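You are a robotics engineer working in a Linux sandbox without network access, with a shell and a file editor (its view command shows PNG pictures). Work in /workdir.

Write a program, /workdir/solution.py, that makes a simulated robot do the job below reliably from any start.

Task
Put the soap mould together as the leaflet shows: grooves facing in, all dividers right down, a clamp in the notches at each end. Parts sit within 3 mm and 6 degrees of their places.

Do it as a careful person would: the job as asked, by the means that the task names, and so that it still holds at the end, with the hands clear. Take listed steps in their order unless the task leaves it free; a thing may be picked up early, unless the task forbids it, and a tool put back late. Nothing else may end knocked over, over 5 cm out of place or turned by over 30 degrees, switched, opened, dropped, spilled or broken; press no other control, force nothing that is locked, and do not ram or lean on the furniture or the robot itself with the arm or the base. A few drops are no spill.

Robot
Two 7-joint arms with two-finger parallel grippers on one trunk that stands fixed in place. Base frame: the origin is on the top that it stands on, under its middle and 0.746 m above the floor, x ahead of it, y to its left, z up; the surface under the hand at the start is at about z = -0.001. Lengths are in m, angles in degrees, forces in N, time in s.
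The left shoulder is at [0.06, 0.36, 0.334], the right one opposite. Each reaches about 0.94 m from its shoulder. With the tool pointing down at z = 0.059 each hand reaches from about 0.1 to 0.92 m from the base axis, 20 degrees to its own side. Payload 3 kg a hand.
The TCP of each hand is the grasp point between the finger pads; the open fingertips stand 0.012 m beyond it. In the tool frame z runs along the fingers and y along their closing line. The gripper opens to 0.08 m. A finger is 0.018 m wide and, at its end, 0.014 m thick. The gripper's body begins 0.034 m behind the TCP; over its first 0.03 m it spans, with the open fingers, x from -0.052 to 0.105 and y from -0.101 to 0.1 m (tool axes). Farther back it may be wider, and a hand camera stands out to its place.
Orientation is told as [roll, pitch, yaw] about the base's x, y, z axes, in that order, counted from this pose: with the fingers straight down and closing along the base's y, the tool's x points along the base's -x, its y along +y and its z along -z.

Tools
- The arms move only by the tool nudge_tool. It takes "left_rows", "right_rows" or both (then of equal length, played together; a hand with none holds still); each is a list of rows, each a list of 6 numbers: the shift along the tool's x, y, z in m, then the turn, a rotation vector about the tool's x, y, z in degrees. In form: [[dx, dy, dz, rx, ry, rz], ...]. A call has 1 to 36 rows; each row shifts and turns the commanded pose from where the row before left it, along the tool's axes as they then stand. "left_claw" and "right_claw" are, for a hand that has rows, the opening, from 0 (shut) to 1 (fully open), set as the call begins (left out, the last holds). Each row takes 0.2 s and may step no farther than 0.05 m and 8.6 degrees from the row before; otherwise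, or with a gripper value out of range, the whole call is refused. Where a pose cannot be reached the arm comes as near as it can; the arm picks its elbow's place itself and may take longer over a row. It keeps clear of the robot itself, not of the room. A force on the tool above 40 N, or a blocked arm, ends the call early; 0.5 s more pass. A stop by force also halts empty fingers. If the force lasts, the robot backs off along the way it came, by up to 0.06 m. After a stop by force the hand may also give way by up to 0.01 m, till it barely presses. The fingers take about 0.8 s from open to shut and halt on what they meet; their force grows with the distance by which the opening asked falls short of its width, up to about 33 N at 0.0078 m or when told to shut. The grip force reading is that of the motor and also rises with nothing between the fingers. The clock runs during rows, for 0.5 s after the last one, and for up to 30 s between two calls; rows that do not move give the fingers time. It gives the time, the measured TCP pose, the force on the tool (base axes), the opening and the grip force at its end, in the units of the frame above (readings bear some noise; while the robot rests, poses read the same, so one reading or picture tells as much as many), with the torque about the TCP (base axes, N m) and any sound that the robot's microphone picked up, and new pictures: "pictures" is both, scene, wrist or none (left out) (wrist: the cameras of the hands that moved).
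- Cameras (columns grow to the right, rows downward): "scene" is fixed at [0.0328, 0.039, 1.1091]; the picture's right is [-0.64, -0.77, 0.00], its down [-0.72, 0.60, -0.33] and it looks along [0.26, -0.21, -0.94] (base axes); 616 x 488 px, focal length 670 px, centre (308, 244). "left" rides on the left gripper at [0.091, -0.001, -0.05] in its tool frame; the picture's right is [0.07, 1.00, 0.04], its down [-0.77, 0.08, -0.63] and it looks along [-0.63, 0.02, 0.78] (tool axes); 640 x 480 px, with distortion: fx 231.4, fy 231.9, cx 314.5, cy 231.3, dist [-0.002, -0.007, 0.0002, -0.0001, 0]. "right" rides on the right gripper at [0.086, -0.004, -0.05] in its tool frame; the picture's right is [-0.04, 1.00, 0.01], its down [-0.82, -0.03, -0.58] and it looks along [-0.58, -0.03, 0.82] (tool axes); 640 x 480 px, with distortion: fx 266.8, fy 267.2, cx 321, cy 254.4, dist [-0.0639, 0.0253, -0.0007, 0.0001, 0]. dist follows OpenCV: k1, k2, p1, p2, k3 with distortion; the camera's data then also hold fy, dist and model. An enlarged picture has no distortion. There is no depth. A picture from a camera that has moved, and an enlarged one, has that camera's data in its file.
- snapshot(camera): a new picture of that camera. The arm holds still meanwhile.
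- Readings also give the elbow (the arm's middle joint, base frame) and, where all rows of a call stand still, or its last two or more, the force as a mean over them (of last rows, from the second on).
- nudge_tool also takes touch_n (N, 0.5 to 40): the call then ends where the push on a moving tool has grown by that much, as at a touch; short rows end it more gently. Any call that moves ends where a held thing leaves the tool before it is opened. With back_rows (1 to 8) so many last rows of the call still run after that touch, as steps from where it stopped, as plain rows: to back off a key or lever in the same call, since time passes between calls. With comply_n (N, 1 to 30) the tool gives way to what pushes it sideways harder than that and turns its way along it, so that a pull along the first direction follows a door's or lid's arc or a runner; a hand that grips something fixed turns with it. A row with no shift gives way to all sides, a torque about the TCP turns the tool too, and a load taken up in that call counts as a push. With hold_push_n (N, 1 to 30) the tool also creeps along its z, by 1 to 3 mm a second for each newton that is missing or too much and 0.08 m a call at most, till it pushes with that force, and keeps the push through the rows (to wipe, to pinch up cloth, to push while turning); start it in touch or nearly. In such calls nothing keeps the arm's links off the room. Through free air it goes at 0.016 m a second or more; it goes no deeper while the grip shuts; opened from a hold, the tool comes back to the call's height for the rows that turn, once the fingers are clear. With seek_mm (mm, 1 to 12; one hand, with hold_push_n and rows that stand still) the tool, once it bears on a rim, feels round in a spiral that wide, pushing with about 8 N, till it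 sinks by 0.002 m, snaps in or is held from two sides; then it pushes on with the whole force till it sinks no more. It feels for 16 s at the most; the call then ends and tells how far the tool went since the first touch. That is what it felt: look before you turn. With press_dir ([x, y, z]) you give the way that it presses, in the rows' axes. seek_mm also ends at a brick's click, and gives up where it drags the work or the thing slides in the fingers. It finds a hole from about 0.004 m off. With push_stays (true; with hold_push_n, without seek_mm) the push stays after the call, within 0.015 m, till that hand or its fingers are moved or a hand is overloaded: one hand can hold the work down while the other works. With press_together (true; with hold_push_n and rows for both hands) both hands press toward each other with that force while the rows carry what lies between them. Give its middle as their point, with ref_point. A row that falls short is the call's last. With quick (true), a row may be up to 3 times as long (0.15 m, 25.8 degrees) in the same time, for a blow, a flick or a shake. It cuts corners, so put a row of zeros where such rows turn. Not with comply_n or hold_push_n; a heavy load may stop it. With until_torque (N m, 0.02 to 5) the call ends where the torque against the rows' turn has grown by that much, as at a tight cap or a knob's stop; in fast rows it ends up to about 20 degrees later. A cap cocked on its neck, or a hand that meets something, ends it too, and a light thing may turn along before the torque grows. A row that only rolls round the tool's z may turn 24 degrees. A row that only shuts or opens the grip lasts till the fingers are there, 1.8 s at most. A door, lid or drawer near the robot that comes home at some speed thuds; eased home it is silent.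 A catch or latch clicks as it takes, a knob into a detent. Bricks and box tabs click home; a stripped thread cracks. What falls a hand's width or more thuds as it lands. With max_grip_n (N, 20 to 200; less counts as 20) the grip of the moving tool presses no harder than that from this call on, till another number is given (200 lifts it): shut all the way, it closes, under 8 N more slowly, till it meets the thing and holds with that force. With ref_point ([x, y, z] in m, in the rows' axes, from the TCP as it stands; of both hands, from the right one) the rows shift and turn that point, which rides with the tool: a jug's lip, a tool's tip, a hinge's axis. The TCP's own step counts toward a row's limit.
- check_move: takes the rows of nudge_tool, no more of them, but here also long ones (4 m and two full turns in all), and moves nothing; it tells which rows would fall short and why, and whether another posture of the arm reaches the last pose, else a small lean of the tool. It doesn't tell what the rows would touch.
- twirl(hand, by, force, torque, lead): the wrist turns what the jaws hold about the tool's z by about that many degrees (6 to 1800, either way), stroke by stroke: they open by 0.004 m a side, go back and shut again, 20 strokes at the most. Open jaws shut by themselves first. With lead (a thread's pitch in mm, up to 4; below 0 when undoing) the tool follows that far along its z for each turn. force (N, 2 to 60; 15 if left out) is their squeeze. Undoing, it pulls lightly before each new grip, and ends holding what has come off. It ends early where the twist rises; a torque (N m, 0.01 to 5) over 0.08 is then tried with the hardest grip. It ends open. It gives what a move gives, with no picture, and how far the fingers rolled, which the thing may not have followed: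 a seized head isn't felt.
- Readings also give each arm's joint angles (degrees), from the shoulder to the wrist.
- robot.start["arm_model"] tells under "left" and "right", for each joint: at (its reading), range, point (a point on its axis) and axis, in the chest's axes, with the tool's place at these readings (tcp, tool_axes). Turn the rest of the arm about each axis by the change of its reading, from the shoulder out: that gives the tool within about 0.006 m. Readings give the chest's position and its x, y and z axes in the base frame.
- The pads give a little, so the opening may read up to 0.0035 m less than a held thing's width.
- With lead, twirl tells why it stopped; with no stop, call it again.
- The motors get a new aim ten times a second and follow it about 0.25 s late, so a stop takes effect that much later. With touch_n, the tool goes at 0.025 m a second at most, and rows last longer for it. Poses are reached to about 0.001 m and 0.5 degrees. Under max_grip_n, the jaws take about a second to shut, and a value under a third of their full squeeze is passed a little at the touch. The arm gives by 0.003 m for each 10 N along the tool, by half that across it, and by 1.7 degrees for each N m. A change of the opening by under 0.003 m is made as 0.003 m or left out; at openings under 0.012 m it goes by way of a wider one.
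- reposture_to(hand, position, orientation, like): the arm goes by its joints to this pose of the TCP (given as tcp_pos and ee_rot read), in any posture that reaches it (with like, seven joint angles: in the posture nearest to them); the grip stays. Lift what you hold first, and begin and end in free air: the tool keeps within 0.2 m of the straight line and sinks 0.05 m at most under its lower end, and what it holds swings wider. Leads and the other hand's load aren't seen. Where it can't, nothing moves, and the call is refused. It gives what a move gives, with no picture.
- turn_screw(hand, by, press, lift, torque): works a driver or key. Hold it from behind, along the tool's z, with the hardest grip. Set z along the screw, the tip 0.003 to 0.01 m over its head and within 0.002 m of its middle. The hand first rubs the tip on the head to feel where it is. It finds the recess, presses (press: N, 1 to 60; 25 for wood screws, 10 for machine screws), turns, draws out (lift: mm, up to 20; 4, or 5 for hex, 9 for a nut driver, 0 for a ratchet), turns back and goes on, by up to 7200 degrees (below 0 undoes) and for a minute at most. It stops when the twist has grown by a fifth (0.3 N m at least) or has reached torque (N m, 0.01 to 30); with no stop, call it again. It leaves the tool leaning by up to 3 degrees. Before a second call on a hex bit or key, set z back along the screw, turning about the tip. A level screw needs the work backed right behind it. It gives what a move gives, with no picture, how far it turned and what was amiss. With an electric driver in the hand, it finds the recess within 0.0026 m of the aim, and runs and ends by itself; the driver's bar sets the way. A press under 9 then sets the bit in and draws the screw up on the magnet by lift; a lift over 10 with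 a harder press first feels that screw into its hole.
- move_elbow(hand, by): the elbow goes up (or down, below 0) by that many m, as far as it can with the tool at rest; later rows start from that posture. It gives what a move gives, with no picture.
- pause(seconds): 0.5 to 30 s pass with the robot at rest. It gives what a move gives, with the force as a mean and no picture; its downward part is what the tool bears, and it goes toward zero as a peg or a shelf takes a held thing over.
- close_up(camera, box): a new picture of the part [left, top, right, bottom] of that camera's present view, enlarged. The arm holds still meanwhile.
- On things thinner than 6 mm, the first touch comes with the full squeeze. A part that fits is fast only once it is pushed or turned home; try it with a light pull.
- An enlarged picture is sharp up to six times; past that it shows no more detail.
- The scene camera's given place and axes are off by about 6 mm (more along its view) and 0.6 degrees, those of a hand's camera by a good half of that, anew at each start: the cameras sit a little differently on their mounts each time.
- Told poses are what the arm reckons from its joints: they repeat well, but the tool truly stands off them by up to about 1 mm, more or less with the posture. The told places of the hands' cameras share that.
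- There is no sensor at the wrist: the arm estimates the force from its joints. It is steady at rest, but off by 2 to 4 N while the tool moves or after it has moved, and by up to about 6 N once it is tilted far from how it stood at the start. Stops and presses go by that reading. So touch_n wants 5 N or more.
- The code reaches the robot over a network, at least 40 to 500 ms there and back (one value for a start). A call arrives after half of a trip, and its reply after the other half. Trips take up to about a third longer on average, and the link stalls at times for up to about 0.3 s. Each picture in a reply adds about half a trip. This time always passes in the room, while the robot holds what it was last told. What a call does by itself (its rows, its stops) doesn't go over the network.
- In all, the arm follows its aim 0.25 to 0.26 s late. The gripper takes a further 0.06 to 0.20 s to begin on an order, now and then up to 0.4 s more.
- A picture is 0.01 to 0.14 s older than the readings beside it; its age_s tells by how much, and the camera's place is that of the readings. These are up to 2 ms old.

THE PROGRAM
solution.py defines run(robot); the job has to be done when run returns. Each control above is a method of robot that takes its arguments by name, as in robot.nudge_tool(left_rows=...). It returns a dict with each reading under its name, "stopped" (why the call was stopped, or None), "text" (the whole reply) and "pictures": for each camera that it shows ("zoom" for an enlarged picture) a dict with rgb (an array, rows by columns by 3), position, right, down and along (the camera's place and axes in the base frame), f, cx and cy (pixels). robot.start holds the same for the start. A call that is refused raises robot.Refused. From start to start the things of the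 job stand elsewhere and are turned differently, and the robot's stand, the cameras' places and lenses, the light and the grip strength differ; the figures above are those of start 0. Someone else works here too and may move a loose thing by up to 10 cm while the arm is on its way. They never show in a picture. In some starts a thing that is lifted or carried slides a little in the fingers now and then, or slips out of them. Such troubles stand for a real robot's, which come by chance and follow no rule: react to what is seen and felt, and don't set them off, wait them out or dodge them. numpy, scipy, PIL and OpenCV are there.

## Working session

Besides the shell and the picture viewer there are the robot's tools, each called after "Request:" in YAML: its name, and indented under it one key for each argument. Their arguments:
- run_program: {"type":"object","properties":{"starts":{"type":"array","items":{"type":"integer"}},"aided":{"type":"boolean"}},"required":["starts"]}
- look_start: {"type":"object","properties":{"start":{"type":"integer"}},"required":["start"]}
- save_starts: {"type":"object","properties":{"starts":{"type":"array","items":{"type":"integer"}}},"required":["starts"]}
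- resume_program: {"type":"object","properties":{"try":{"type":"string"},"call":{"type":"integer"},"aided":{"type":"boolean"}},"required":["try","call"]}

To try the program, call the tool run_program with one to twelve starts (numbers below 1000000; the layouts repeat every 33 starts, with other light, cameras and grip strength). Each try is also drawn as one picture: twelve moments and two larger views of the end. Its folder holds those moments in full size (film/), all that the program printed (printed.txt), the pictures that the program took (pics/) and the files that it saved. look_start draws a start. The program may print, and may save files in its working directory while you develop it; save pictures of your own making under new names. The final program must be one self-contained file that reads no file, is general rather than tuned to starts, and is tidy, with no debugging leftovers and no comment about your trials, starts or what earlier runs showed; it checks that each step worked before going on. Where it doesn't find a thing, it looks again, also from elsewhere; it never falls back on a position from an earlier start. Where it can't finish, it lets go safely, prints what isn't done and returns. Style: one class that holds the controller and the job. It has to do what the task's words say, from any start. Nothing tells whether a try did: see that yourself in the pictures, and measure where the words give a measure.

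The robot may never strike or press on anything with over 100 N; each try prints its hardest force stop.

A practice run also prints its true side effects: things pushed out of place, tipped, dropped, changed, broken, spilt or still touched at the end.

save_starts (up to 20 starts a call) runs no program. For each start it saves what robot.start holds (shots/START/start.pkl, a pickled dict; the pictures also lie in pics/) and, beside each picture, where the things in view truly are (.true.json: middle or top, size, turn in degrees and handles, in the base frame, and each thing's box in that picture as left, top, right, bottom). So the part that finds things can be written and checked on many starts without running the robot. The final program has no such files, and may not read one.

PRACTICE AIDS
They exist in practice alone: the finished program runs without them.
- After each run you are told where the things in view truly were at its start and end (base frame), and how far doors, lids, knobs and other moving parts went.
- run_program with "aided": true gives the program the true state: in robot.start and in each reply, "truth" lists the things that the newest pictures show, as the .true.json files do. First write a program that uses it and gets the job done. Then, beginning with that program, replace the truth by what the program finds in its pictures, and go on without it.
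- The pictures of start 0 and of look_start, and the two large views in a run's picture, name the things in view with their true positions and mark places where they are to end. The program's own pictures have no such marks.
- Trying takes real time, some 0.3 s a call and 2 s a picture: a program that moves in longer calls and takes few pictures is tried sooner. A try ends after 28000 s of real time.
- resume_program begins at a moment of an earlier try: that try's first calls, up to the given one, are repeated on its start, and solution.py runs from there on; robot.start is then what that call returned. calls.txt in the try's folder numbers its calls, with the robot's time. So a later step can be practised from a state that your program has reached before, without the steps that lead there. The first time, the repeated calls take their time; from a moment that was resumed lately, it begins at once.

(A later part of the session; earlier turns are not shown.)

View /workdir/dev/a.png

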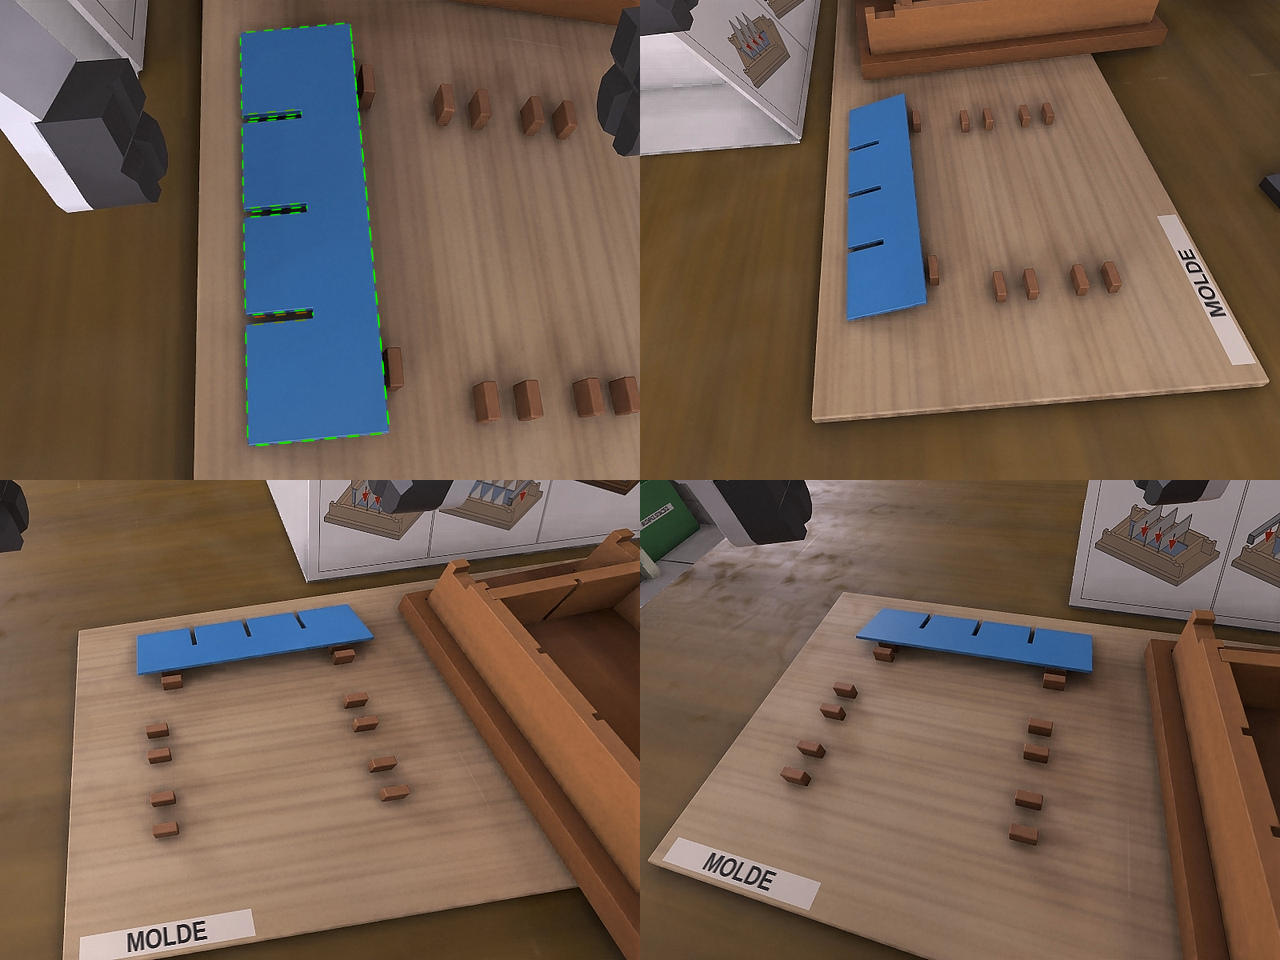

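```bash
cd /workdir && cat mk.sh && wc -l src/*.py && cat src/a_head.py
```

```text
#!/bin/bash
cd /workdir
if [ "$1" = final ]; then cat src/[a-w]_*.py | grep -v '#DBG' > solution.py; else cat src/[a-x]_*.py > solution.py; fi
python -c "import ast;ast.parse(open('solution.py').read())"; wc -l solution.py; date
  299 src/a_head.py
  173 src/b_motion.py
   71 src/c_see.py
  169 src/d_fit.py
  203 src/e_find.py
  184 src/f_take.py
  159 src/g_put.py
  148 src/h_job.py
   69 src/x_dbg.py
 1475 total
"""Assembles the soap mould with two arms.

Every thing is a box with box-shaped cuts.  The hand cameras find the things from 3-D line
segments and track them by fitting their edges.  One hand carries a part while the other
watches from the side, so that the part is lined up with its grooves before it goes down.

A part's x runs along its length, y through its thickness (grooves on +y) and z up.
"""
import itertools
from types import SimpleNamespace as Record

import cv2
import numpy as np
from numpy.linalg import inv, norm
from scipy.ndimage import gaussian_filter1d
from scipy.spatial.transform import Rotation

MM = 0.001
HANDS = ("left", "right")
OTHER = {"left": "right", "right": "left"}
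SIDE = {"left": 1, "right": -1}

# The arms.
JOINT_RANGE = np.array([[-164, 164], [-99, 99], [-164, 164], [6, 174], [-164, 164], [-33, 179], [-209, 119]], float)
JOINT_SIGN = {"left": np.array([-1, 1, -1, 1, -1, 1, -1.0]), "right": np.ones(7)}
SHOULDER = {hand: np.array([0.06, 0.36 * SIDE[hand], 0.334]) for hand in HANDS}
UPPER_ARM = np.array([0.0825, 0, 0.316])
FOREARM = np.array([-0.0825, 0, 0.384])
WRIST = np.array([-0.088, 0, 0.207])
PARKED = np.array([-1, -36, -34, 146, -21, 66, -21.0])
CAMERA_POLE = [((-0.02, 0, 0.05), (0.093, 0.03, 0.057)), ((0, 0, 0.03), (0.055, 0.055, 0.04)),
               ((-0.08, 0, 0.6), (0.102, 0.025, 0.6))]
TOOL_DOWN = np.diag([-1.0, 1, -1, 1])
FULL_OPENING = 0.08
FINGERTIP = 0.012

# The things, in mm before their common scale is measured: size, then (middle, size) of each cut.
THROUGH = 999
BEVEL = 0.5
SLOT_Y, SLOT_DEPTH = 67.5, 8
CROSS_X, END_X, CLAMP_X = 47.5, 97.5, 118
GROOVE_DEPTH, NOTCH_DEPTH, CLAMP_LEG = 4, 6, 16
RIM, SLIT = 42, 26
DESIGN = {
    "base": ((290, 176, 20), [((0, y, 10), (272, 13, 2 * SLOT_DEPTH)) for y in (-SLOT_Y, SLOT_Y)]),
    "long wall": ((270, 12, 50),
                  [((x, 6, 0), (4.2, 2 * GROOVE_DEPTH, THROUGH)) for x in (-CROSS_X, 0, CROSS_X)]
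                  + [((x, 6, 0), (11.4, 2 * GROOVE_DEPTH, THROUGH)) for x in (-END_X, END_X)]
                  + [((x, 0, 25), (17.2, THROUGH, 2 * NOTCH_DEPTH)) for x in (-CLAMP_X, CLAMP_X)]),
    "end wall": ((130, 10, 42), [((0, 5, 0), (4.2, 2 * GROOVE_DEPTH, THROUGH))]),
    "long divider": ((192, 3, 52), [((x, 0, 26), (4.2, THROUGH, 53)) for x in (-CROSS_X, 0, CROSS_X)]),
    "cross divider": ((130, 3, 52), [((0, 0, -26), (4.2, THROUGH, 53))]),
    "clamp": ((158, 16, 28), [((0, 0, -14), (148, THROUGH, 2 * CLAMP_LEG))]),
    "leaflet": ((420, 4, 297), []),
}
COUNT = {"long wall": 2, "end wall": 2, "long divider": 1, "cross divider": 3, "clamp": 2}
BOARD_THICKNESS = 0.011
# Where along its length a part may be gripped.
GRIP_X = {"long wall": (0, 25, 50, 72), "end wall": (0, 20, 38), "long divider": (0, 24, 48, 68),
          "cross divider": (20, 30, 42), "clamp": (0, 22, 44)}
# As a part goes in: how far its first end leads, and how far that end keeps from its wall at first.
ENTRY = {"long wall": (6, 0.5), "end wall": (6, 1.5), "long divider": (6, 1.5), "cross divider": (3, 0), "clamp": (12, -1.5)}
# A part that stands this high (m) in its seat is not yet right down.
HIGH = 0.0015
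MOST_STEPS, MOST_MISHAPS = 120, 25
# The range of (red - blue) / (red + blue) of each thing.
TINT = {"base": (0.05, 1), "long wall": (0.18, 1), "end wall": (0.18, 1), "long divider": (-1, -0.08),
        "cross divider": (-0.15, 0.3), "clamp": (-0.2, 0.3), "leaflet": (-1, 1)}


def turn(axis, angle):
    """Rotation matrices about a coordinate axis, by angles in radians."""
    angle = np.asarray(angle, float)
    matrix = np.zeros(angle.shape + (3, 3))
    i, j = (axis + 1) % 3, (axis + 2) % 3
    matrix[..., axis, axis] = 1
    matrix[..., i, i] = matrix[..., j, j] = np.cos(angle)
    matrix[..., j, i] = np.sin(angle)
    matrix[..., i, j] = -np.sin(angle)
    return matrix


def frame(position, axes=np.eye(3)):
    position = np.asarray(position, float)
    matrix = np.zeros(position.shape[:-1] + (4, 4))
    matrix[..., :3, :3], matrix[..., :3, 3], matrix[..., 3, 3] = axes, position, 1
    return matrix


def pose(x=0.0, y=0.0, z=0.0, roll=0.0, pitch=0.0, yaw=0.0):
    return frame((x, y, z), Rotation.from_euler("xyz", (roll, pitch, yaw), degrees=True).as_matrix())


def twist(vector):
    return frame(vector[:3], Rotation.from_rotvec(vector[3:]).as_matrix())


def untwist(matrix):
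    return np.r_[matrix[:3, 3], Rotation.from_matrix(matrix[:3, :3]).as_rotvec()]


def gap(a, b):
    """Distance and angle (degrees) between two poses."""
    step = untwist(inv(a) @ b)
    return norm(step[:3]), np.degrees(norm(step[3:]))


def carry(matrix, points):
    """Points moved by one pose, or by each of several."""
    shift = matrix[:3, 3] if matrix.ndim == 2 else matrix[..., None, :3, 3]
    return np.asarray(points, float) @ np.swapaxes(matrix[..., :3, :3], -1, -2) + shift


def unit(vectors):
    return vectors / (norm(vectors, axis=-1, keepdims=True) + 1e-12)


def grid(*values):
    return np.array(list(itertools.product(*values)), float)


def slack(shift, angle):
    """Standard deviations of a pose, from mm and degrees."""
    return np.r_[np.broadcast_to(shift, 3) * MM, np.radians(np.broadcast_to(angle, 3))]


def box_distance(points, place, half):
    over = abs(carry(inv(place), points)) - half
    return norm(np.maximum(over, 0), axis=-1) + np.minimum(over.max(-1), 0)


def arm_shape(hand, joints):
    """Tool poses, and centres and radii of balls that cover the arm from its foot to its wrist."""
    angles = np.radians(np.atleast_2d(joints)) * JOINT_SIGN[hand]
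    axes = [turn(2, 0 * angles[:, 0])]
    for i in range(7):
        axes.append(axes[-1] @ turn(2 - i % 2, angles[:, i]))
    shoulder = SHOULDER[hand]
    elbow = shoulder + axes[3] @ UPPER_ARM
    wrist = elbow + axes[4] @ FOREARM
    balls = [(shoulder, 0, -30, 0, -290, 110), (shoulder, 0, 0, 0, -190, 70), (shoulder, 1, 0, -20, -100, 75),
             (shoulder, 1, 0, -65, 0, 68), (shoulder, 1, 0, 65, 0, 68), (shoulder, 2, 0, 20, 100, 72),
             (shoulder, 3, 0, 0, 200, 65), (elbow, 3, 0, 50, 0, 68), (elbow, 3, 0, -50, 0, 68),
             (elbow, 4, -75, 0, 85, 65), (wrist, 5, 0, 0, -210, 62), (wrist, 5, 0, -55, -120, 50),
             (wrist, 5, 0, -75, 0, 62), (wrist, 5, 0, 0, 0, 58), (wrist, 6, -88, 0, -35, 55),
             (wrist, 6, -88, 0, 25, 52)]
    centres = np.stack([origin + axes[i] @ np.array(place) * MM for origin, i, *place, _ in balls], 1)
    return frame(wrist + axes[6] @ WRIST, axes[7]), centres, np.array([ball[-1] for ball in balls]) * MM


def hand_shape(opening, fine=False):
    """Balls (x, y, z, radius) that cover the gripper and its camera, in the tool frame."""
    inner = opening / MM / 2
    balls = [grid([0], np.linspace(-78, 78, 7), [-61, -85], [29]), grid([0], [-94, 94], [-46], [12]),
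             [(0, 0, -130, 48), (-42, -42, -128, 32), (-42, 42, -128, 32), (96, 0, -58, 24), (55, 0, -80, 14)]]
    if fine:
        for z in np.arange(11, -36, -4.0):
            outer = inner + 13 + min(12, 0.3 * (11 - z))
            across = np.linspace(inner + 1, outer, 4)
            balls.append(grid([-8, -4, 0, 4, 8], np.r_[across, -across], [z], [1]))
    else:
        balls += [grid([0], [-inner - 8, inner + 8], [1], [14]), grid([0], [-inner - 13, inner + 13], [-20], [16])]
    return np.vstack(balls) * MM


def solve_arm(hand, tool):
    """All joint angles, with the wrist not flipped, that put the tool at a pose."""
    q7 = np.radians(np.arange(*JOINT_RANGE[6], 2.0)) * JOINT_SIGN[hand][6]
    axes6 = tool[:3, :3] @ turn(2, -q7)
    reach = tool[:3, 3] - axes6 @ WRIST - SHOULDER[hand]
    a, b = norm(UPPER_ARM), norm(FOREARM)
    found = []
    with np.errstate(invalid="ignore"):
        q4 = (np.arccos(((reach ** 2).sum(1) - a * a - b * b) / (2 * a * b))
              + np.arctan2(UPPER_ARM[0], UPPER_ARM[2]) - np.arctan2(FOREARM[0], FOREARM[2]))
        reach4 = turn(1, -q4) @ UPPER_ARM + FOREARM
        reach6 = np.einsum("nji,nj->ni", axes6, reach)
        bend = np.arccos(reach4[:, 2] / np.hypot(reach6[:, 0], reach6[:, 2]))
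        for branch in (1, -1):
            q6 = branch * bend - np.arctan2(reach6[:, 0], reach6[:, 2])
            reach5 = np.einsum("nij,nj->ni", turn(1, q6), reach6)
            q5 = np.pi * (reach4[:, 0] < 0) - np.arctan2(reach5[:, 1], reach5[:, 0])
            axes3 = axes6 @ turn(1, -q6) @ turn(2, -q5) @ turn(1, -q4)
            for way in (1, -1):
                q = np.c_[np.arctan2(way * axes3[:, 1, 2], way * axes3[:, 0, 2]), way * np.arccos(axes3[:, 2, 2]),
                          np.arctan2(way * axes3[:, 2, 1], -way * axes3[:, 2, 0]), q4, q5, q6]
                found.append(np.degrees(np.c_[(q + np.pi) % (2 * np.pi) - np.pi, q7]) * JOINT_SIGN[hand])
        joints = np.vstack(found)
        return joints[(joint_room(joints) > 1.5) & (abs(joints[:, 4]) < 125) & (abs(joints[:, 2]) < 120)]


def adjust_arm(hand, joints, tool):
    """The joint angles near given ones that put the tool at a pose, as a list of one or none."""
    for _ in range(16):
        tools = arm_shape(hand, joints + np.eye(8, 7, -1) * 0.01)[0]
        miss = untwist(inv(tools[0]) @ tool)
        if norm(miss) < 1e-4:
            return joints[None]
        change = inv(tools[0]) @ tools[1:] / 0.01
        slopes = np.c_[change[:, :3, 3], change[:, (2, 0, 1), (1, 2, 0)]].T
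        free = np.ones(7)
        for _ in range(2):
            step = np.linalg.pinv(slopes * free, 1e-3) @ miss
            wish = joints + step / max(1, abs(step).max() / 15)
            allowed = wish.clip(JOINT_RANGE[:, 0] + 1, JOINT_RANGE[:, 1] - 1)
            free = wish == allowed
        joints = allowed
    return np.zeros((0, 7))


def joint_room(joints):
    return np.minimum(joints - JOINT_RANGE[:, 0], JOINT_RANGE[:, 1] - joints).min(-1)


def solid(size, cuts, piece=10):
    """A box less its cuts: the boxes, and its edges in short pieces with the normals of their two faces."""
    half = np.array(size) / 2
    cuts = np.array(cuts, float).reshape(-1, 2, 3)
    low, high = cuts[:, 0] - cuts[:, 1] / 2, cuts[:, 0] + cuts[:, 1] / 2
    planes = [np.unique(np.clip(np.r_[low[:, a], high[:, a], -half[a], half[a]], -half[a], half[a])) for a in range(3)]
    cells = np.stack(np.meshgrid(*[(p[1:] + p[:-1]) / 2 for p in planes], indexing="ij"), -1)[..., None, :]
    filled = np.pad(~((cells > low) & (cells < high)).all(-1).any(-1), 1)
    pieces, eye = [], np.eye(3)
    for a, b, c in ((0, 1, 2), (1, 2, 0), (2, 0, 1)):
        along = filled.transpose(a, b, c)[1:-1]
        for j, k in itertools.product(range(len(planes[b])), range(len(planes[c]))):
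            last = 0
            for around, stretch in itertools.groupby(tuple(x.ravel()) for x in along[:, j:j + 2, k:k + 2]):
                first, last = last, last + len(list(stretch))
                around = np.reshape(around, (2, 2)).astype(int)
                if around.sum() % 2:
                    start, end = planes[a][first] + 0.7, planes[a][last] - 0.7
                    marks = np.linspace(start, end, int(np.ceil((end - start) / piece)) + 1)
                    pieces += [np.r_[eye[a] * (u + v) / 2 + eye[b] * planes[b][j] + eye[c] * planes[c][k],
                                     eye[a] * (v - u) / 2, eye[b] * (around[0].sum() - around[1].sum()),
                                     eye[c] * (around[:, 0].sum() - around[:, 1].sum()), around.sum() == 1]
                               for u, v in zip(marks, marks[1:])]
    pieces = np.array(pieces)
    return Record(half=half * MM, low=np.r_[[-half], low] * MM, high=np.r_[[half], high] * MM,
                  middle=pieces[:, :3] * MM, arm=pieces[:, 3:6] * MM, face1=pieces[:, 6:9], face2=pieces[:, 9:12],
                  convex=pieces[:, 12] > 0)


def crosses(points, eye, place, low, high):
    """Whether the lines from points to an eye pass through the first box, other than within a later one."""
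    back = inv(place)
    start = carry(back, points)
    way = carry(back, eye) - start + 1e-12
    a, b = (low[:, None] - start) / way, (high[:, None] - start) / way
    enter, leave = np.minimum(a, b).max(-1).clip(0), np.maximum(a, b).min(-1).clip(None, 1)
    return (enter[0] < leave[0]) & ~((enter[1:] <= enter[0] + 1e-9) & (leave[1:] >= leave[0] - 1e-9)).any(0)


def link(local, parent=None, **more):
    """A pose to be estimated, which may ride on another."""
    return Record(key=object(), local=local, parent=parent, **more)


def where(node):
    return node.local if node.parent is None else where(node.parent) @ node.local


def lineage(node):
    return [] if node is None else [node] + lineage(node.parent)


def hang(node, parent, place=None):
    """Lets a node ride on another parent, at its present or a given place."""
    place = where(node) if place is None else place
    node.local, node.parent = place if parent is None else inv(where(parent)) @ place, parent


class MouldAssembler:
    """The controller of both arms and the job.  A step that fails raises RuntimeError."""

    def __init__(self, robot):
        self.robot = robot
        self.reading = robot.start
        self.random = np.random.default_rng(0)
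        self.lens = {hand: robot.start["pictures"][hand] for hand in HANDS}
        self.told_mount = {hand: inv(self.told(hand)) @ self.camera_of(self.lens[hand]) for hand in HANDS}
        self.mount = {hand: link(self.told_mount[hand], slack=slack(3.5, 0.5)) for hand in HANDS}
        self.tool = {hand: link(self.told(hand), told=self.told(hand), slack=slack(0.5, 0.12)) for hand in HANDS}
        self.held = dict.fromkeys(HANDS)
        self.things = []
        self.base = None
        self.seats = []
        self.leads = []
        self.at_work = []
        self.steps = 0
        self.table = 0.005
        self.set_scale(0.97)

    def set_scale(self, scale):
        self.scale = scale
        self.shapes = {kind: solid(size, cuts, 25) if kind == "leaflet"
                       else solid(np.array(size) * scale, np.array(cuts) * scale, 10 * scale)
                       for kind, (size, cuts) in DESIGN.items()}
```

```bash
cd /workdir && cat src/b_motion.py src/c_see.py
```

```text
    # ---------------------------------------------------------------- moving

    def told(self, hand):
        return pose(*self.reading[hand + "_tcp_pos"], *self.reading[hand + "_ee_rot"]) @ TOOL_DOWN

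    def joints(self, hand):
        return np.array(self.reading[hand + "_joint angles"], float)

    def opening(self, hand):
        return self.reading[hand + "_gripper_width"]

    def note_tool(self, hand, told):
        """Starts a new estimate of the tool's pose; over a short way the arm's error stays what it was."""
        last = self.tool[hand]
        distance, angle = gap(last.told, told)
        error = inv(last.told) @ last.local if distance < 0.04 and angle < 8 else np.eye(4)
        self.tool[hand] = link(told @ error, told=told, slack=last.slack)
        if self.held[hand]:
            self.held[hand].parent = self.tool[hand]

    def glide(self, hand, *targets, step=0.025, rest=0, opening=None, **options):
        """Moves the tool along straight lines through poses; tells whether it got there unstopped."""
        rows, here = [], self.told(hand)
        for target in targets:
            distance, angle = gap(here, target)
            count = int(max(1, np.ceil(distance / step), np.ceil(angle / min(7, 500 * step))))
            whole = untwist(inv(here) @ target)
            for i in range(count):
                row = untwist(inv(twist(whole * i / count)) @ twist(whole * (i + 1) / count))
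                rows.append(np.r_[row[:3], np.degrees(row[3:])].tolist())
            here = target
        rows += [[0.0] * 6] * rest
        if opening is not None:
            options[hand + "_claw"] = float(np.clip(opening / FULL_OPENING, 0, 1))
        for first in range(0, len(rows), 36):
            self.reading = self.robot.nudge_tool(**{hand + "_rows": rows[first:first + 36]}, **options)
            if self.reading["stopped"]:
                break
        self.note_tool(hand, self.told(hand))
        self.check_load(hand)
        distance, angle = gap(self.told(hand), here)
        DS.miss = inv(here) @ self.told(hand)  #DBG
        return not self.reading["stopped"] and distance < 0.005 and angle < 3

    def balls(self, hand, joints):
        """Centres and radii of the balls of an arm, its hand and its load."""
        tools, centres, radii = arm_shape(hand, joints)
        extra, load = hand_shape(self.opening(hand)), self.held[hand]
        if load:
            half = self.shapes[load.kind].half - 0.006
            points = grid(np.linspace(-half[0], half[0], int(half[0] / 0.01) + 2), [0], [-half[2], 0, half[2]])
            extra = np.r_[extra, np.c_[carry(load.local, points), np.full(len(points), 0.012)]]
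        return np.concatenate([centres, carry(tools, extra[:, :3])], 1), np.r_[radii, extra[:, 3]]

    def room_around(self, points, without=()):
        """Distance of points from the table, the camera pole and all known things."""
        room = points[..., 2] - self.table
        for middle, half in CAMERA_POLE:
            room = np.minimum(room, box_distance(points, frame(middle), half))
        for thing in self.things:
            if thing not in without and thing not in self.held.values():
                half, place = self.shapes[thing.kind].half, where(thing)
                room = np.minimum(room, box_distance(points, place, half))
        return room

    def clearance(self, hand, joints, other=None):
        """For each posture, how far the arm stays from the room, and from itself and the other arm.

        The other arm is taken where it is, or in each of the given postures.
        """
        centres, radii = self.balls(hand, joints)
        room = (self.room_around(centres[:, 5:]) - radii[5:]).min(1)
        own = (norm(centres[:, 16:, None] - centres[:, None, :7], axis=-1) - radii[16:, None] - radii[:7]).min((1, 2))
        theirs, sizes = self.balls(OTHER[hand], self.joints(OTHER[hand]) if other is None else other)
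        for each in theirs:
            apart = norm(centres[:, 5:, None] - each, axis=-1) - radii[5:, None] - sizes
            own = np.minimum(own, apart.min((1, 2)))
        return np.c_[room, own]

    def posture(self, hand, tool, near=None, other=PARKED, room=(0.01, 0.02)):
        """The easiest posture with enough clearance for a tool pose, or the one nearest to given joint angles."""
        if near is None:
            joints = solve_arm(hand, tool)
            cost = (abs(joints[:, 2]) + 0.3 * abs(joints[:, 4]) + 0.1 * abs(joints[:, 0])
                    - 6 * np.minimum(joint_room(joints), 14))
            joints = joints[np.argsort(cost)[:24:3]]
        else:
            joints = adjust_arm(hand, near, tool)
        if not len(joints):
            return None
        free = np.flatnonzero((self.clearance(hand, joints, other) >= room).all(1))
        return joints[free[0]] if len(free) else None

    def legs(self, hand, start, goal, room):
        """The straight way between two postures in legs that the arm accepts, or None if it isn't free."""
        way = np.linspace(start, goal, int(abs(goal - start)[:4].sum() / 3 + abs(goal - start)[4:].sum() / 8) + 3)
        if (self.clearance(hand, way) < room).any():
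            return None
        track = arm_shape(hand, way)[0][:, :3, 3]
        stray = norm(track - np.linspace(track[0], track[-1], len(track)), axis=1).max()
        sink = min(track[0, 2], track[-1, 2]) - track[:, 2].min()
        count = int(np.ceil(np.sqrt(max(stray / 0.12, sink / 0.025, 0.5))))
        return list(np.linspace(start, goal, count + 1)[1:])

    def route(self, hand, goal, detour):
        """Postures that lead to a goal clear of everything, by way of raised ones where needed."""
        start = self.joints(hand)
        room = np.minimum((0.025, 0.045), self.clearance(hand, [start, goal]).min(0) - 0.003)
        for attempt in range(detour, 50):
            stops = [start]
            for share in ([], [0.5], [0], [1], [0, 1], [0, 0.5, 1])[attempt if attempt < 6 else 1 + attempt % 5]:
                between = start + share * (goal - start)
                shift = [0, 0, 0.08] + self.random.normal(size=3) * min(0.1, 0.003 * attempt)
                shift[2] = abs(shift[2])
                stops.append(self.posture(hand, frame(shift) @ arm_shape(hand, between)[0][0], between,
                                          None, room))
            stops = [stop for stop in stops if stop is not None] + [goal]
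            way = []
            for a, b in zip(stops, stops[1:]):
                legs = self.legs(hand, a, b, room)
                if legs is None:
                    break
                way += legs
            else:
                return way
        return None

    def follow(self, hand, way):
        """Takes the arm through postures, by rows where it won't go by its joints; tells whether it arrived."""
        for joints in way:
            tools = arm_shape(hand, np.linspace(self.joints(hand), joints, 7))[0]
            angles = Rotation.from_matrix((tools[-1] @ TOOL_DOWN)[:3, :3]).as_euler("xyz", degrees=True)
            try:
                self.reading = self.robot.reposture_to(hand=hand, position=tools[-1, :3, 3].tolist(),
                                                       orientation=angles.tolist(), like=joints.tolist())
                self.note_tool(hand, self.told(hand))
                self.check_load(hand)
            except self.robot.Refused:
                self.glide(hand, *tools[1:])
            distance, angle = gap(self.told(hand), tools[-1])
            if self.reading["stopped"] or distance > 0.01 or angle > 5:
                return False
        return True

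    def try_travel(self, hand, goal, may_shoo=True):
        """Takes the arm to a posture through free air; the other arm gives way if it must and may."""
        if abs(self.joints(hand) - goal).max() < 2:
            return True
        if self.clearance(hand, goal)[0, 1] > (0.05 if may_shoo else 0):
            for detour in (0, 6):
                way = self.route(hand, goal, detour)
                if way and self.follow(hand, way):
                    return True
        return may_shoo and self.try_travel(OTHER[hand], PARKED, False) and self.try_travel(hand, goal, False)

    def travel(self, hand, goal, may_shoo=True):
        if not self.try_travel(hand, goal, may_shoo) and not (
                self.try_travel(hand, PARKED, may_shoo) and self.try_travel(hand, goal, may_shoo)):
            raise RuntimeError(f"the {hand} arm finds no way")

    def rise(self, hand, height):
        """Takes the tool straight up, to a height over the table if it is lower."""
        lack = self.table + height - self.told(hand)[2, 3]
        if lack > 0.002:
            self.glide(hand, pose(z=lack) @ self.told(hand), step=0.01)

    def check_load(self, hand):
        part = self.held[hand]
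        if part and self.opening(hand) < 0.4 * part.width:
            self.held[hand] = None
            self.forget(part)
            raise RuntimeError(f"the {part.kind} has slipped out of the fingers")

    # ---------------------------------------------------------------- looking

    @staticmethod
    def camera_of(picture):
        axes = np.array([picture["right"], picture["down"], picture["along"]]).T
        return frame(picture["position"], Rotation.from_matrix(axes).as_matrix())

    def shoot(self, hand, boxes):
        """Enlarged pictures of parts of a hand camera's view."""
        shots = [self.robot.close_up(camera=hand, box=[int(x) for x in box])["pictures"]["zoom"] for box in boxes]
        self.note_tool(hand, self.camera_of(shots[-1]) @ inv(self.told_mount[hand]))
        hands = [(where(self.tool[each]), self.opening(each)) for each in HANDS]
        return [Record(rgb=np.ascontiguousarray(shot["rgb"]), focal=shot["f"], hand=hand, tool=self.tool[hand],
                       centre=np.array([shot["cx"], shot["cy"]]) - 0.5, hands=hands) for shot in shots]

    def sweep(self, hand, shift=0.0):
        """Pictures of the hand's half of the table, from above everything that stands on it."""
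        pictures = []
        for x, y in zip((0.3, 0.47, 0.36, 0.52, 0.28, 0.43, 0.25, 0.49), np.linspace(0.56, -0.07, 8) + shift):
            joints = self.posture(hand, pose(x, y * SIDE[hand], 0.33, pitch=150 * (x - 0.33)) @ TOOL_DOWN)
            if joints is not None and self.try_travel(hand, joints):
                pictures += self.shoot(hand, [(0, 0, 380, 285), (260, 0, 640, 285)])
        return pictures

    def corners(self, thing):
        return carry(where(thing), grid((-1, 1), (-1, 1), (-1, 1)) * self.shapes[thing.kind].half)

    def box_around(self, hand, points, pad):
        """The part of a hand camera's view that shows points and some room around them."""
        lens = self.lens[hand]
        local = carry(inv(where(self.tool[hand]) @ self.mount[hand].local), points)
        local = (local[:, None] + grid((-pad, pad), (-pad, pad), [0])).reshape(-1, 3)
        rays = (local / np.maximum(local[:, 2:], 0.01)).clip((-1.6, -1.2, 1), (1.6, 1.2, 1))
        matrix = np.array([[lens["f"], 0, lens["cx"]], [0, lens.get("fy", lens["f"]), lens["cy"]], [0, 0, 1]])
        pixels = cv2.projectPoints(rays, np.zeros(3), np.zeros(3), matrix, lens.get("dist"))[0][:, 0]
        size = np.array(lens["rgb"].shape[1::-1])
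        low, high = pixels.min(0).clip(0, size), pixels.max(0).clip(0, size)
        half = size / 2 * max(((high - low) / size).max(), 0.18)
        middle = ((low + high) / 2).clip(half, size - half)
        return np.r_[middle - half, middle + half]

    def take_vantage(self, hand, points, azimuth, elevation, distance, beside=None):
        """Brings a camera to where it sees points, as near as may be to a wished bearing and distance from them.

        With beside (postures of the other arm) that arm stays at work, and the opposite bearing is as good.
        """
        centre, views = points.mean(0), []
        mount = self.mount[hand].local
        working = [] if beside is None else [(where(self.tool[OTHER[hand]]), self.opening(OTHER[hand]))]
        blockers = [thing for thing in self.things if thing.kind == "leaflet"]
        for _ in range(400):
            around, up, back, swing, dip = self.random.normal(size=5) * (40, 12, 0.05, 15, 10)
            bearing = azimuth + around + 180 * self.random.integers(1 + len(working))
            height = np.clip(elevation + up, 20, 88)
            eye = centre + pose(pitch=-height, yaw=bearing)[:3, 0] * (distance + abs(back))
            tool = pose(pitch=height - 62 + dip, yaw=bearing + 180 + swing) @ TOOL_DOWN
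            tool[:3, 3] = eye - (tool @ mount)[:3, 3]
            views.append(((around / 35) ** 2 + (up / 12) ** 2 + abs(back) / 0.04 + (swing / 40) ** 2 + (dip / 25) ** 2, tool))
        best = None
        for cost, tool in sorted(views, key=lambda view: view[0]):
            if best and cost > best[0]:
                break
            local = carry(inv(tool @ mount), points)
            unseen = self.hidden(points, (tool @ mount)[:3, 3], working + [(tool, FULL_OPENING)], blockers)
            cost += 12 * np.mean(unseen | (abs(local[:, :2]) > local[:, 2:] * (1, 0.75)).any(1))
            if best is None or cost < best[0]:
                joints = self.posture(hand, tool, other=PARKED if beside is None else beside, room=(0.025, 0.04))
                if joints is not None:
                    best = cost, joints
        return bool(best) and self.try_travel(hand, best[1], beside is None)
```

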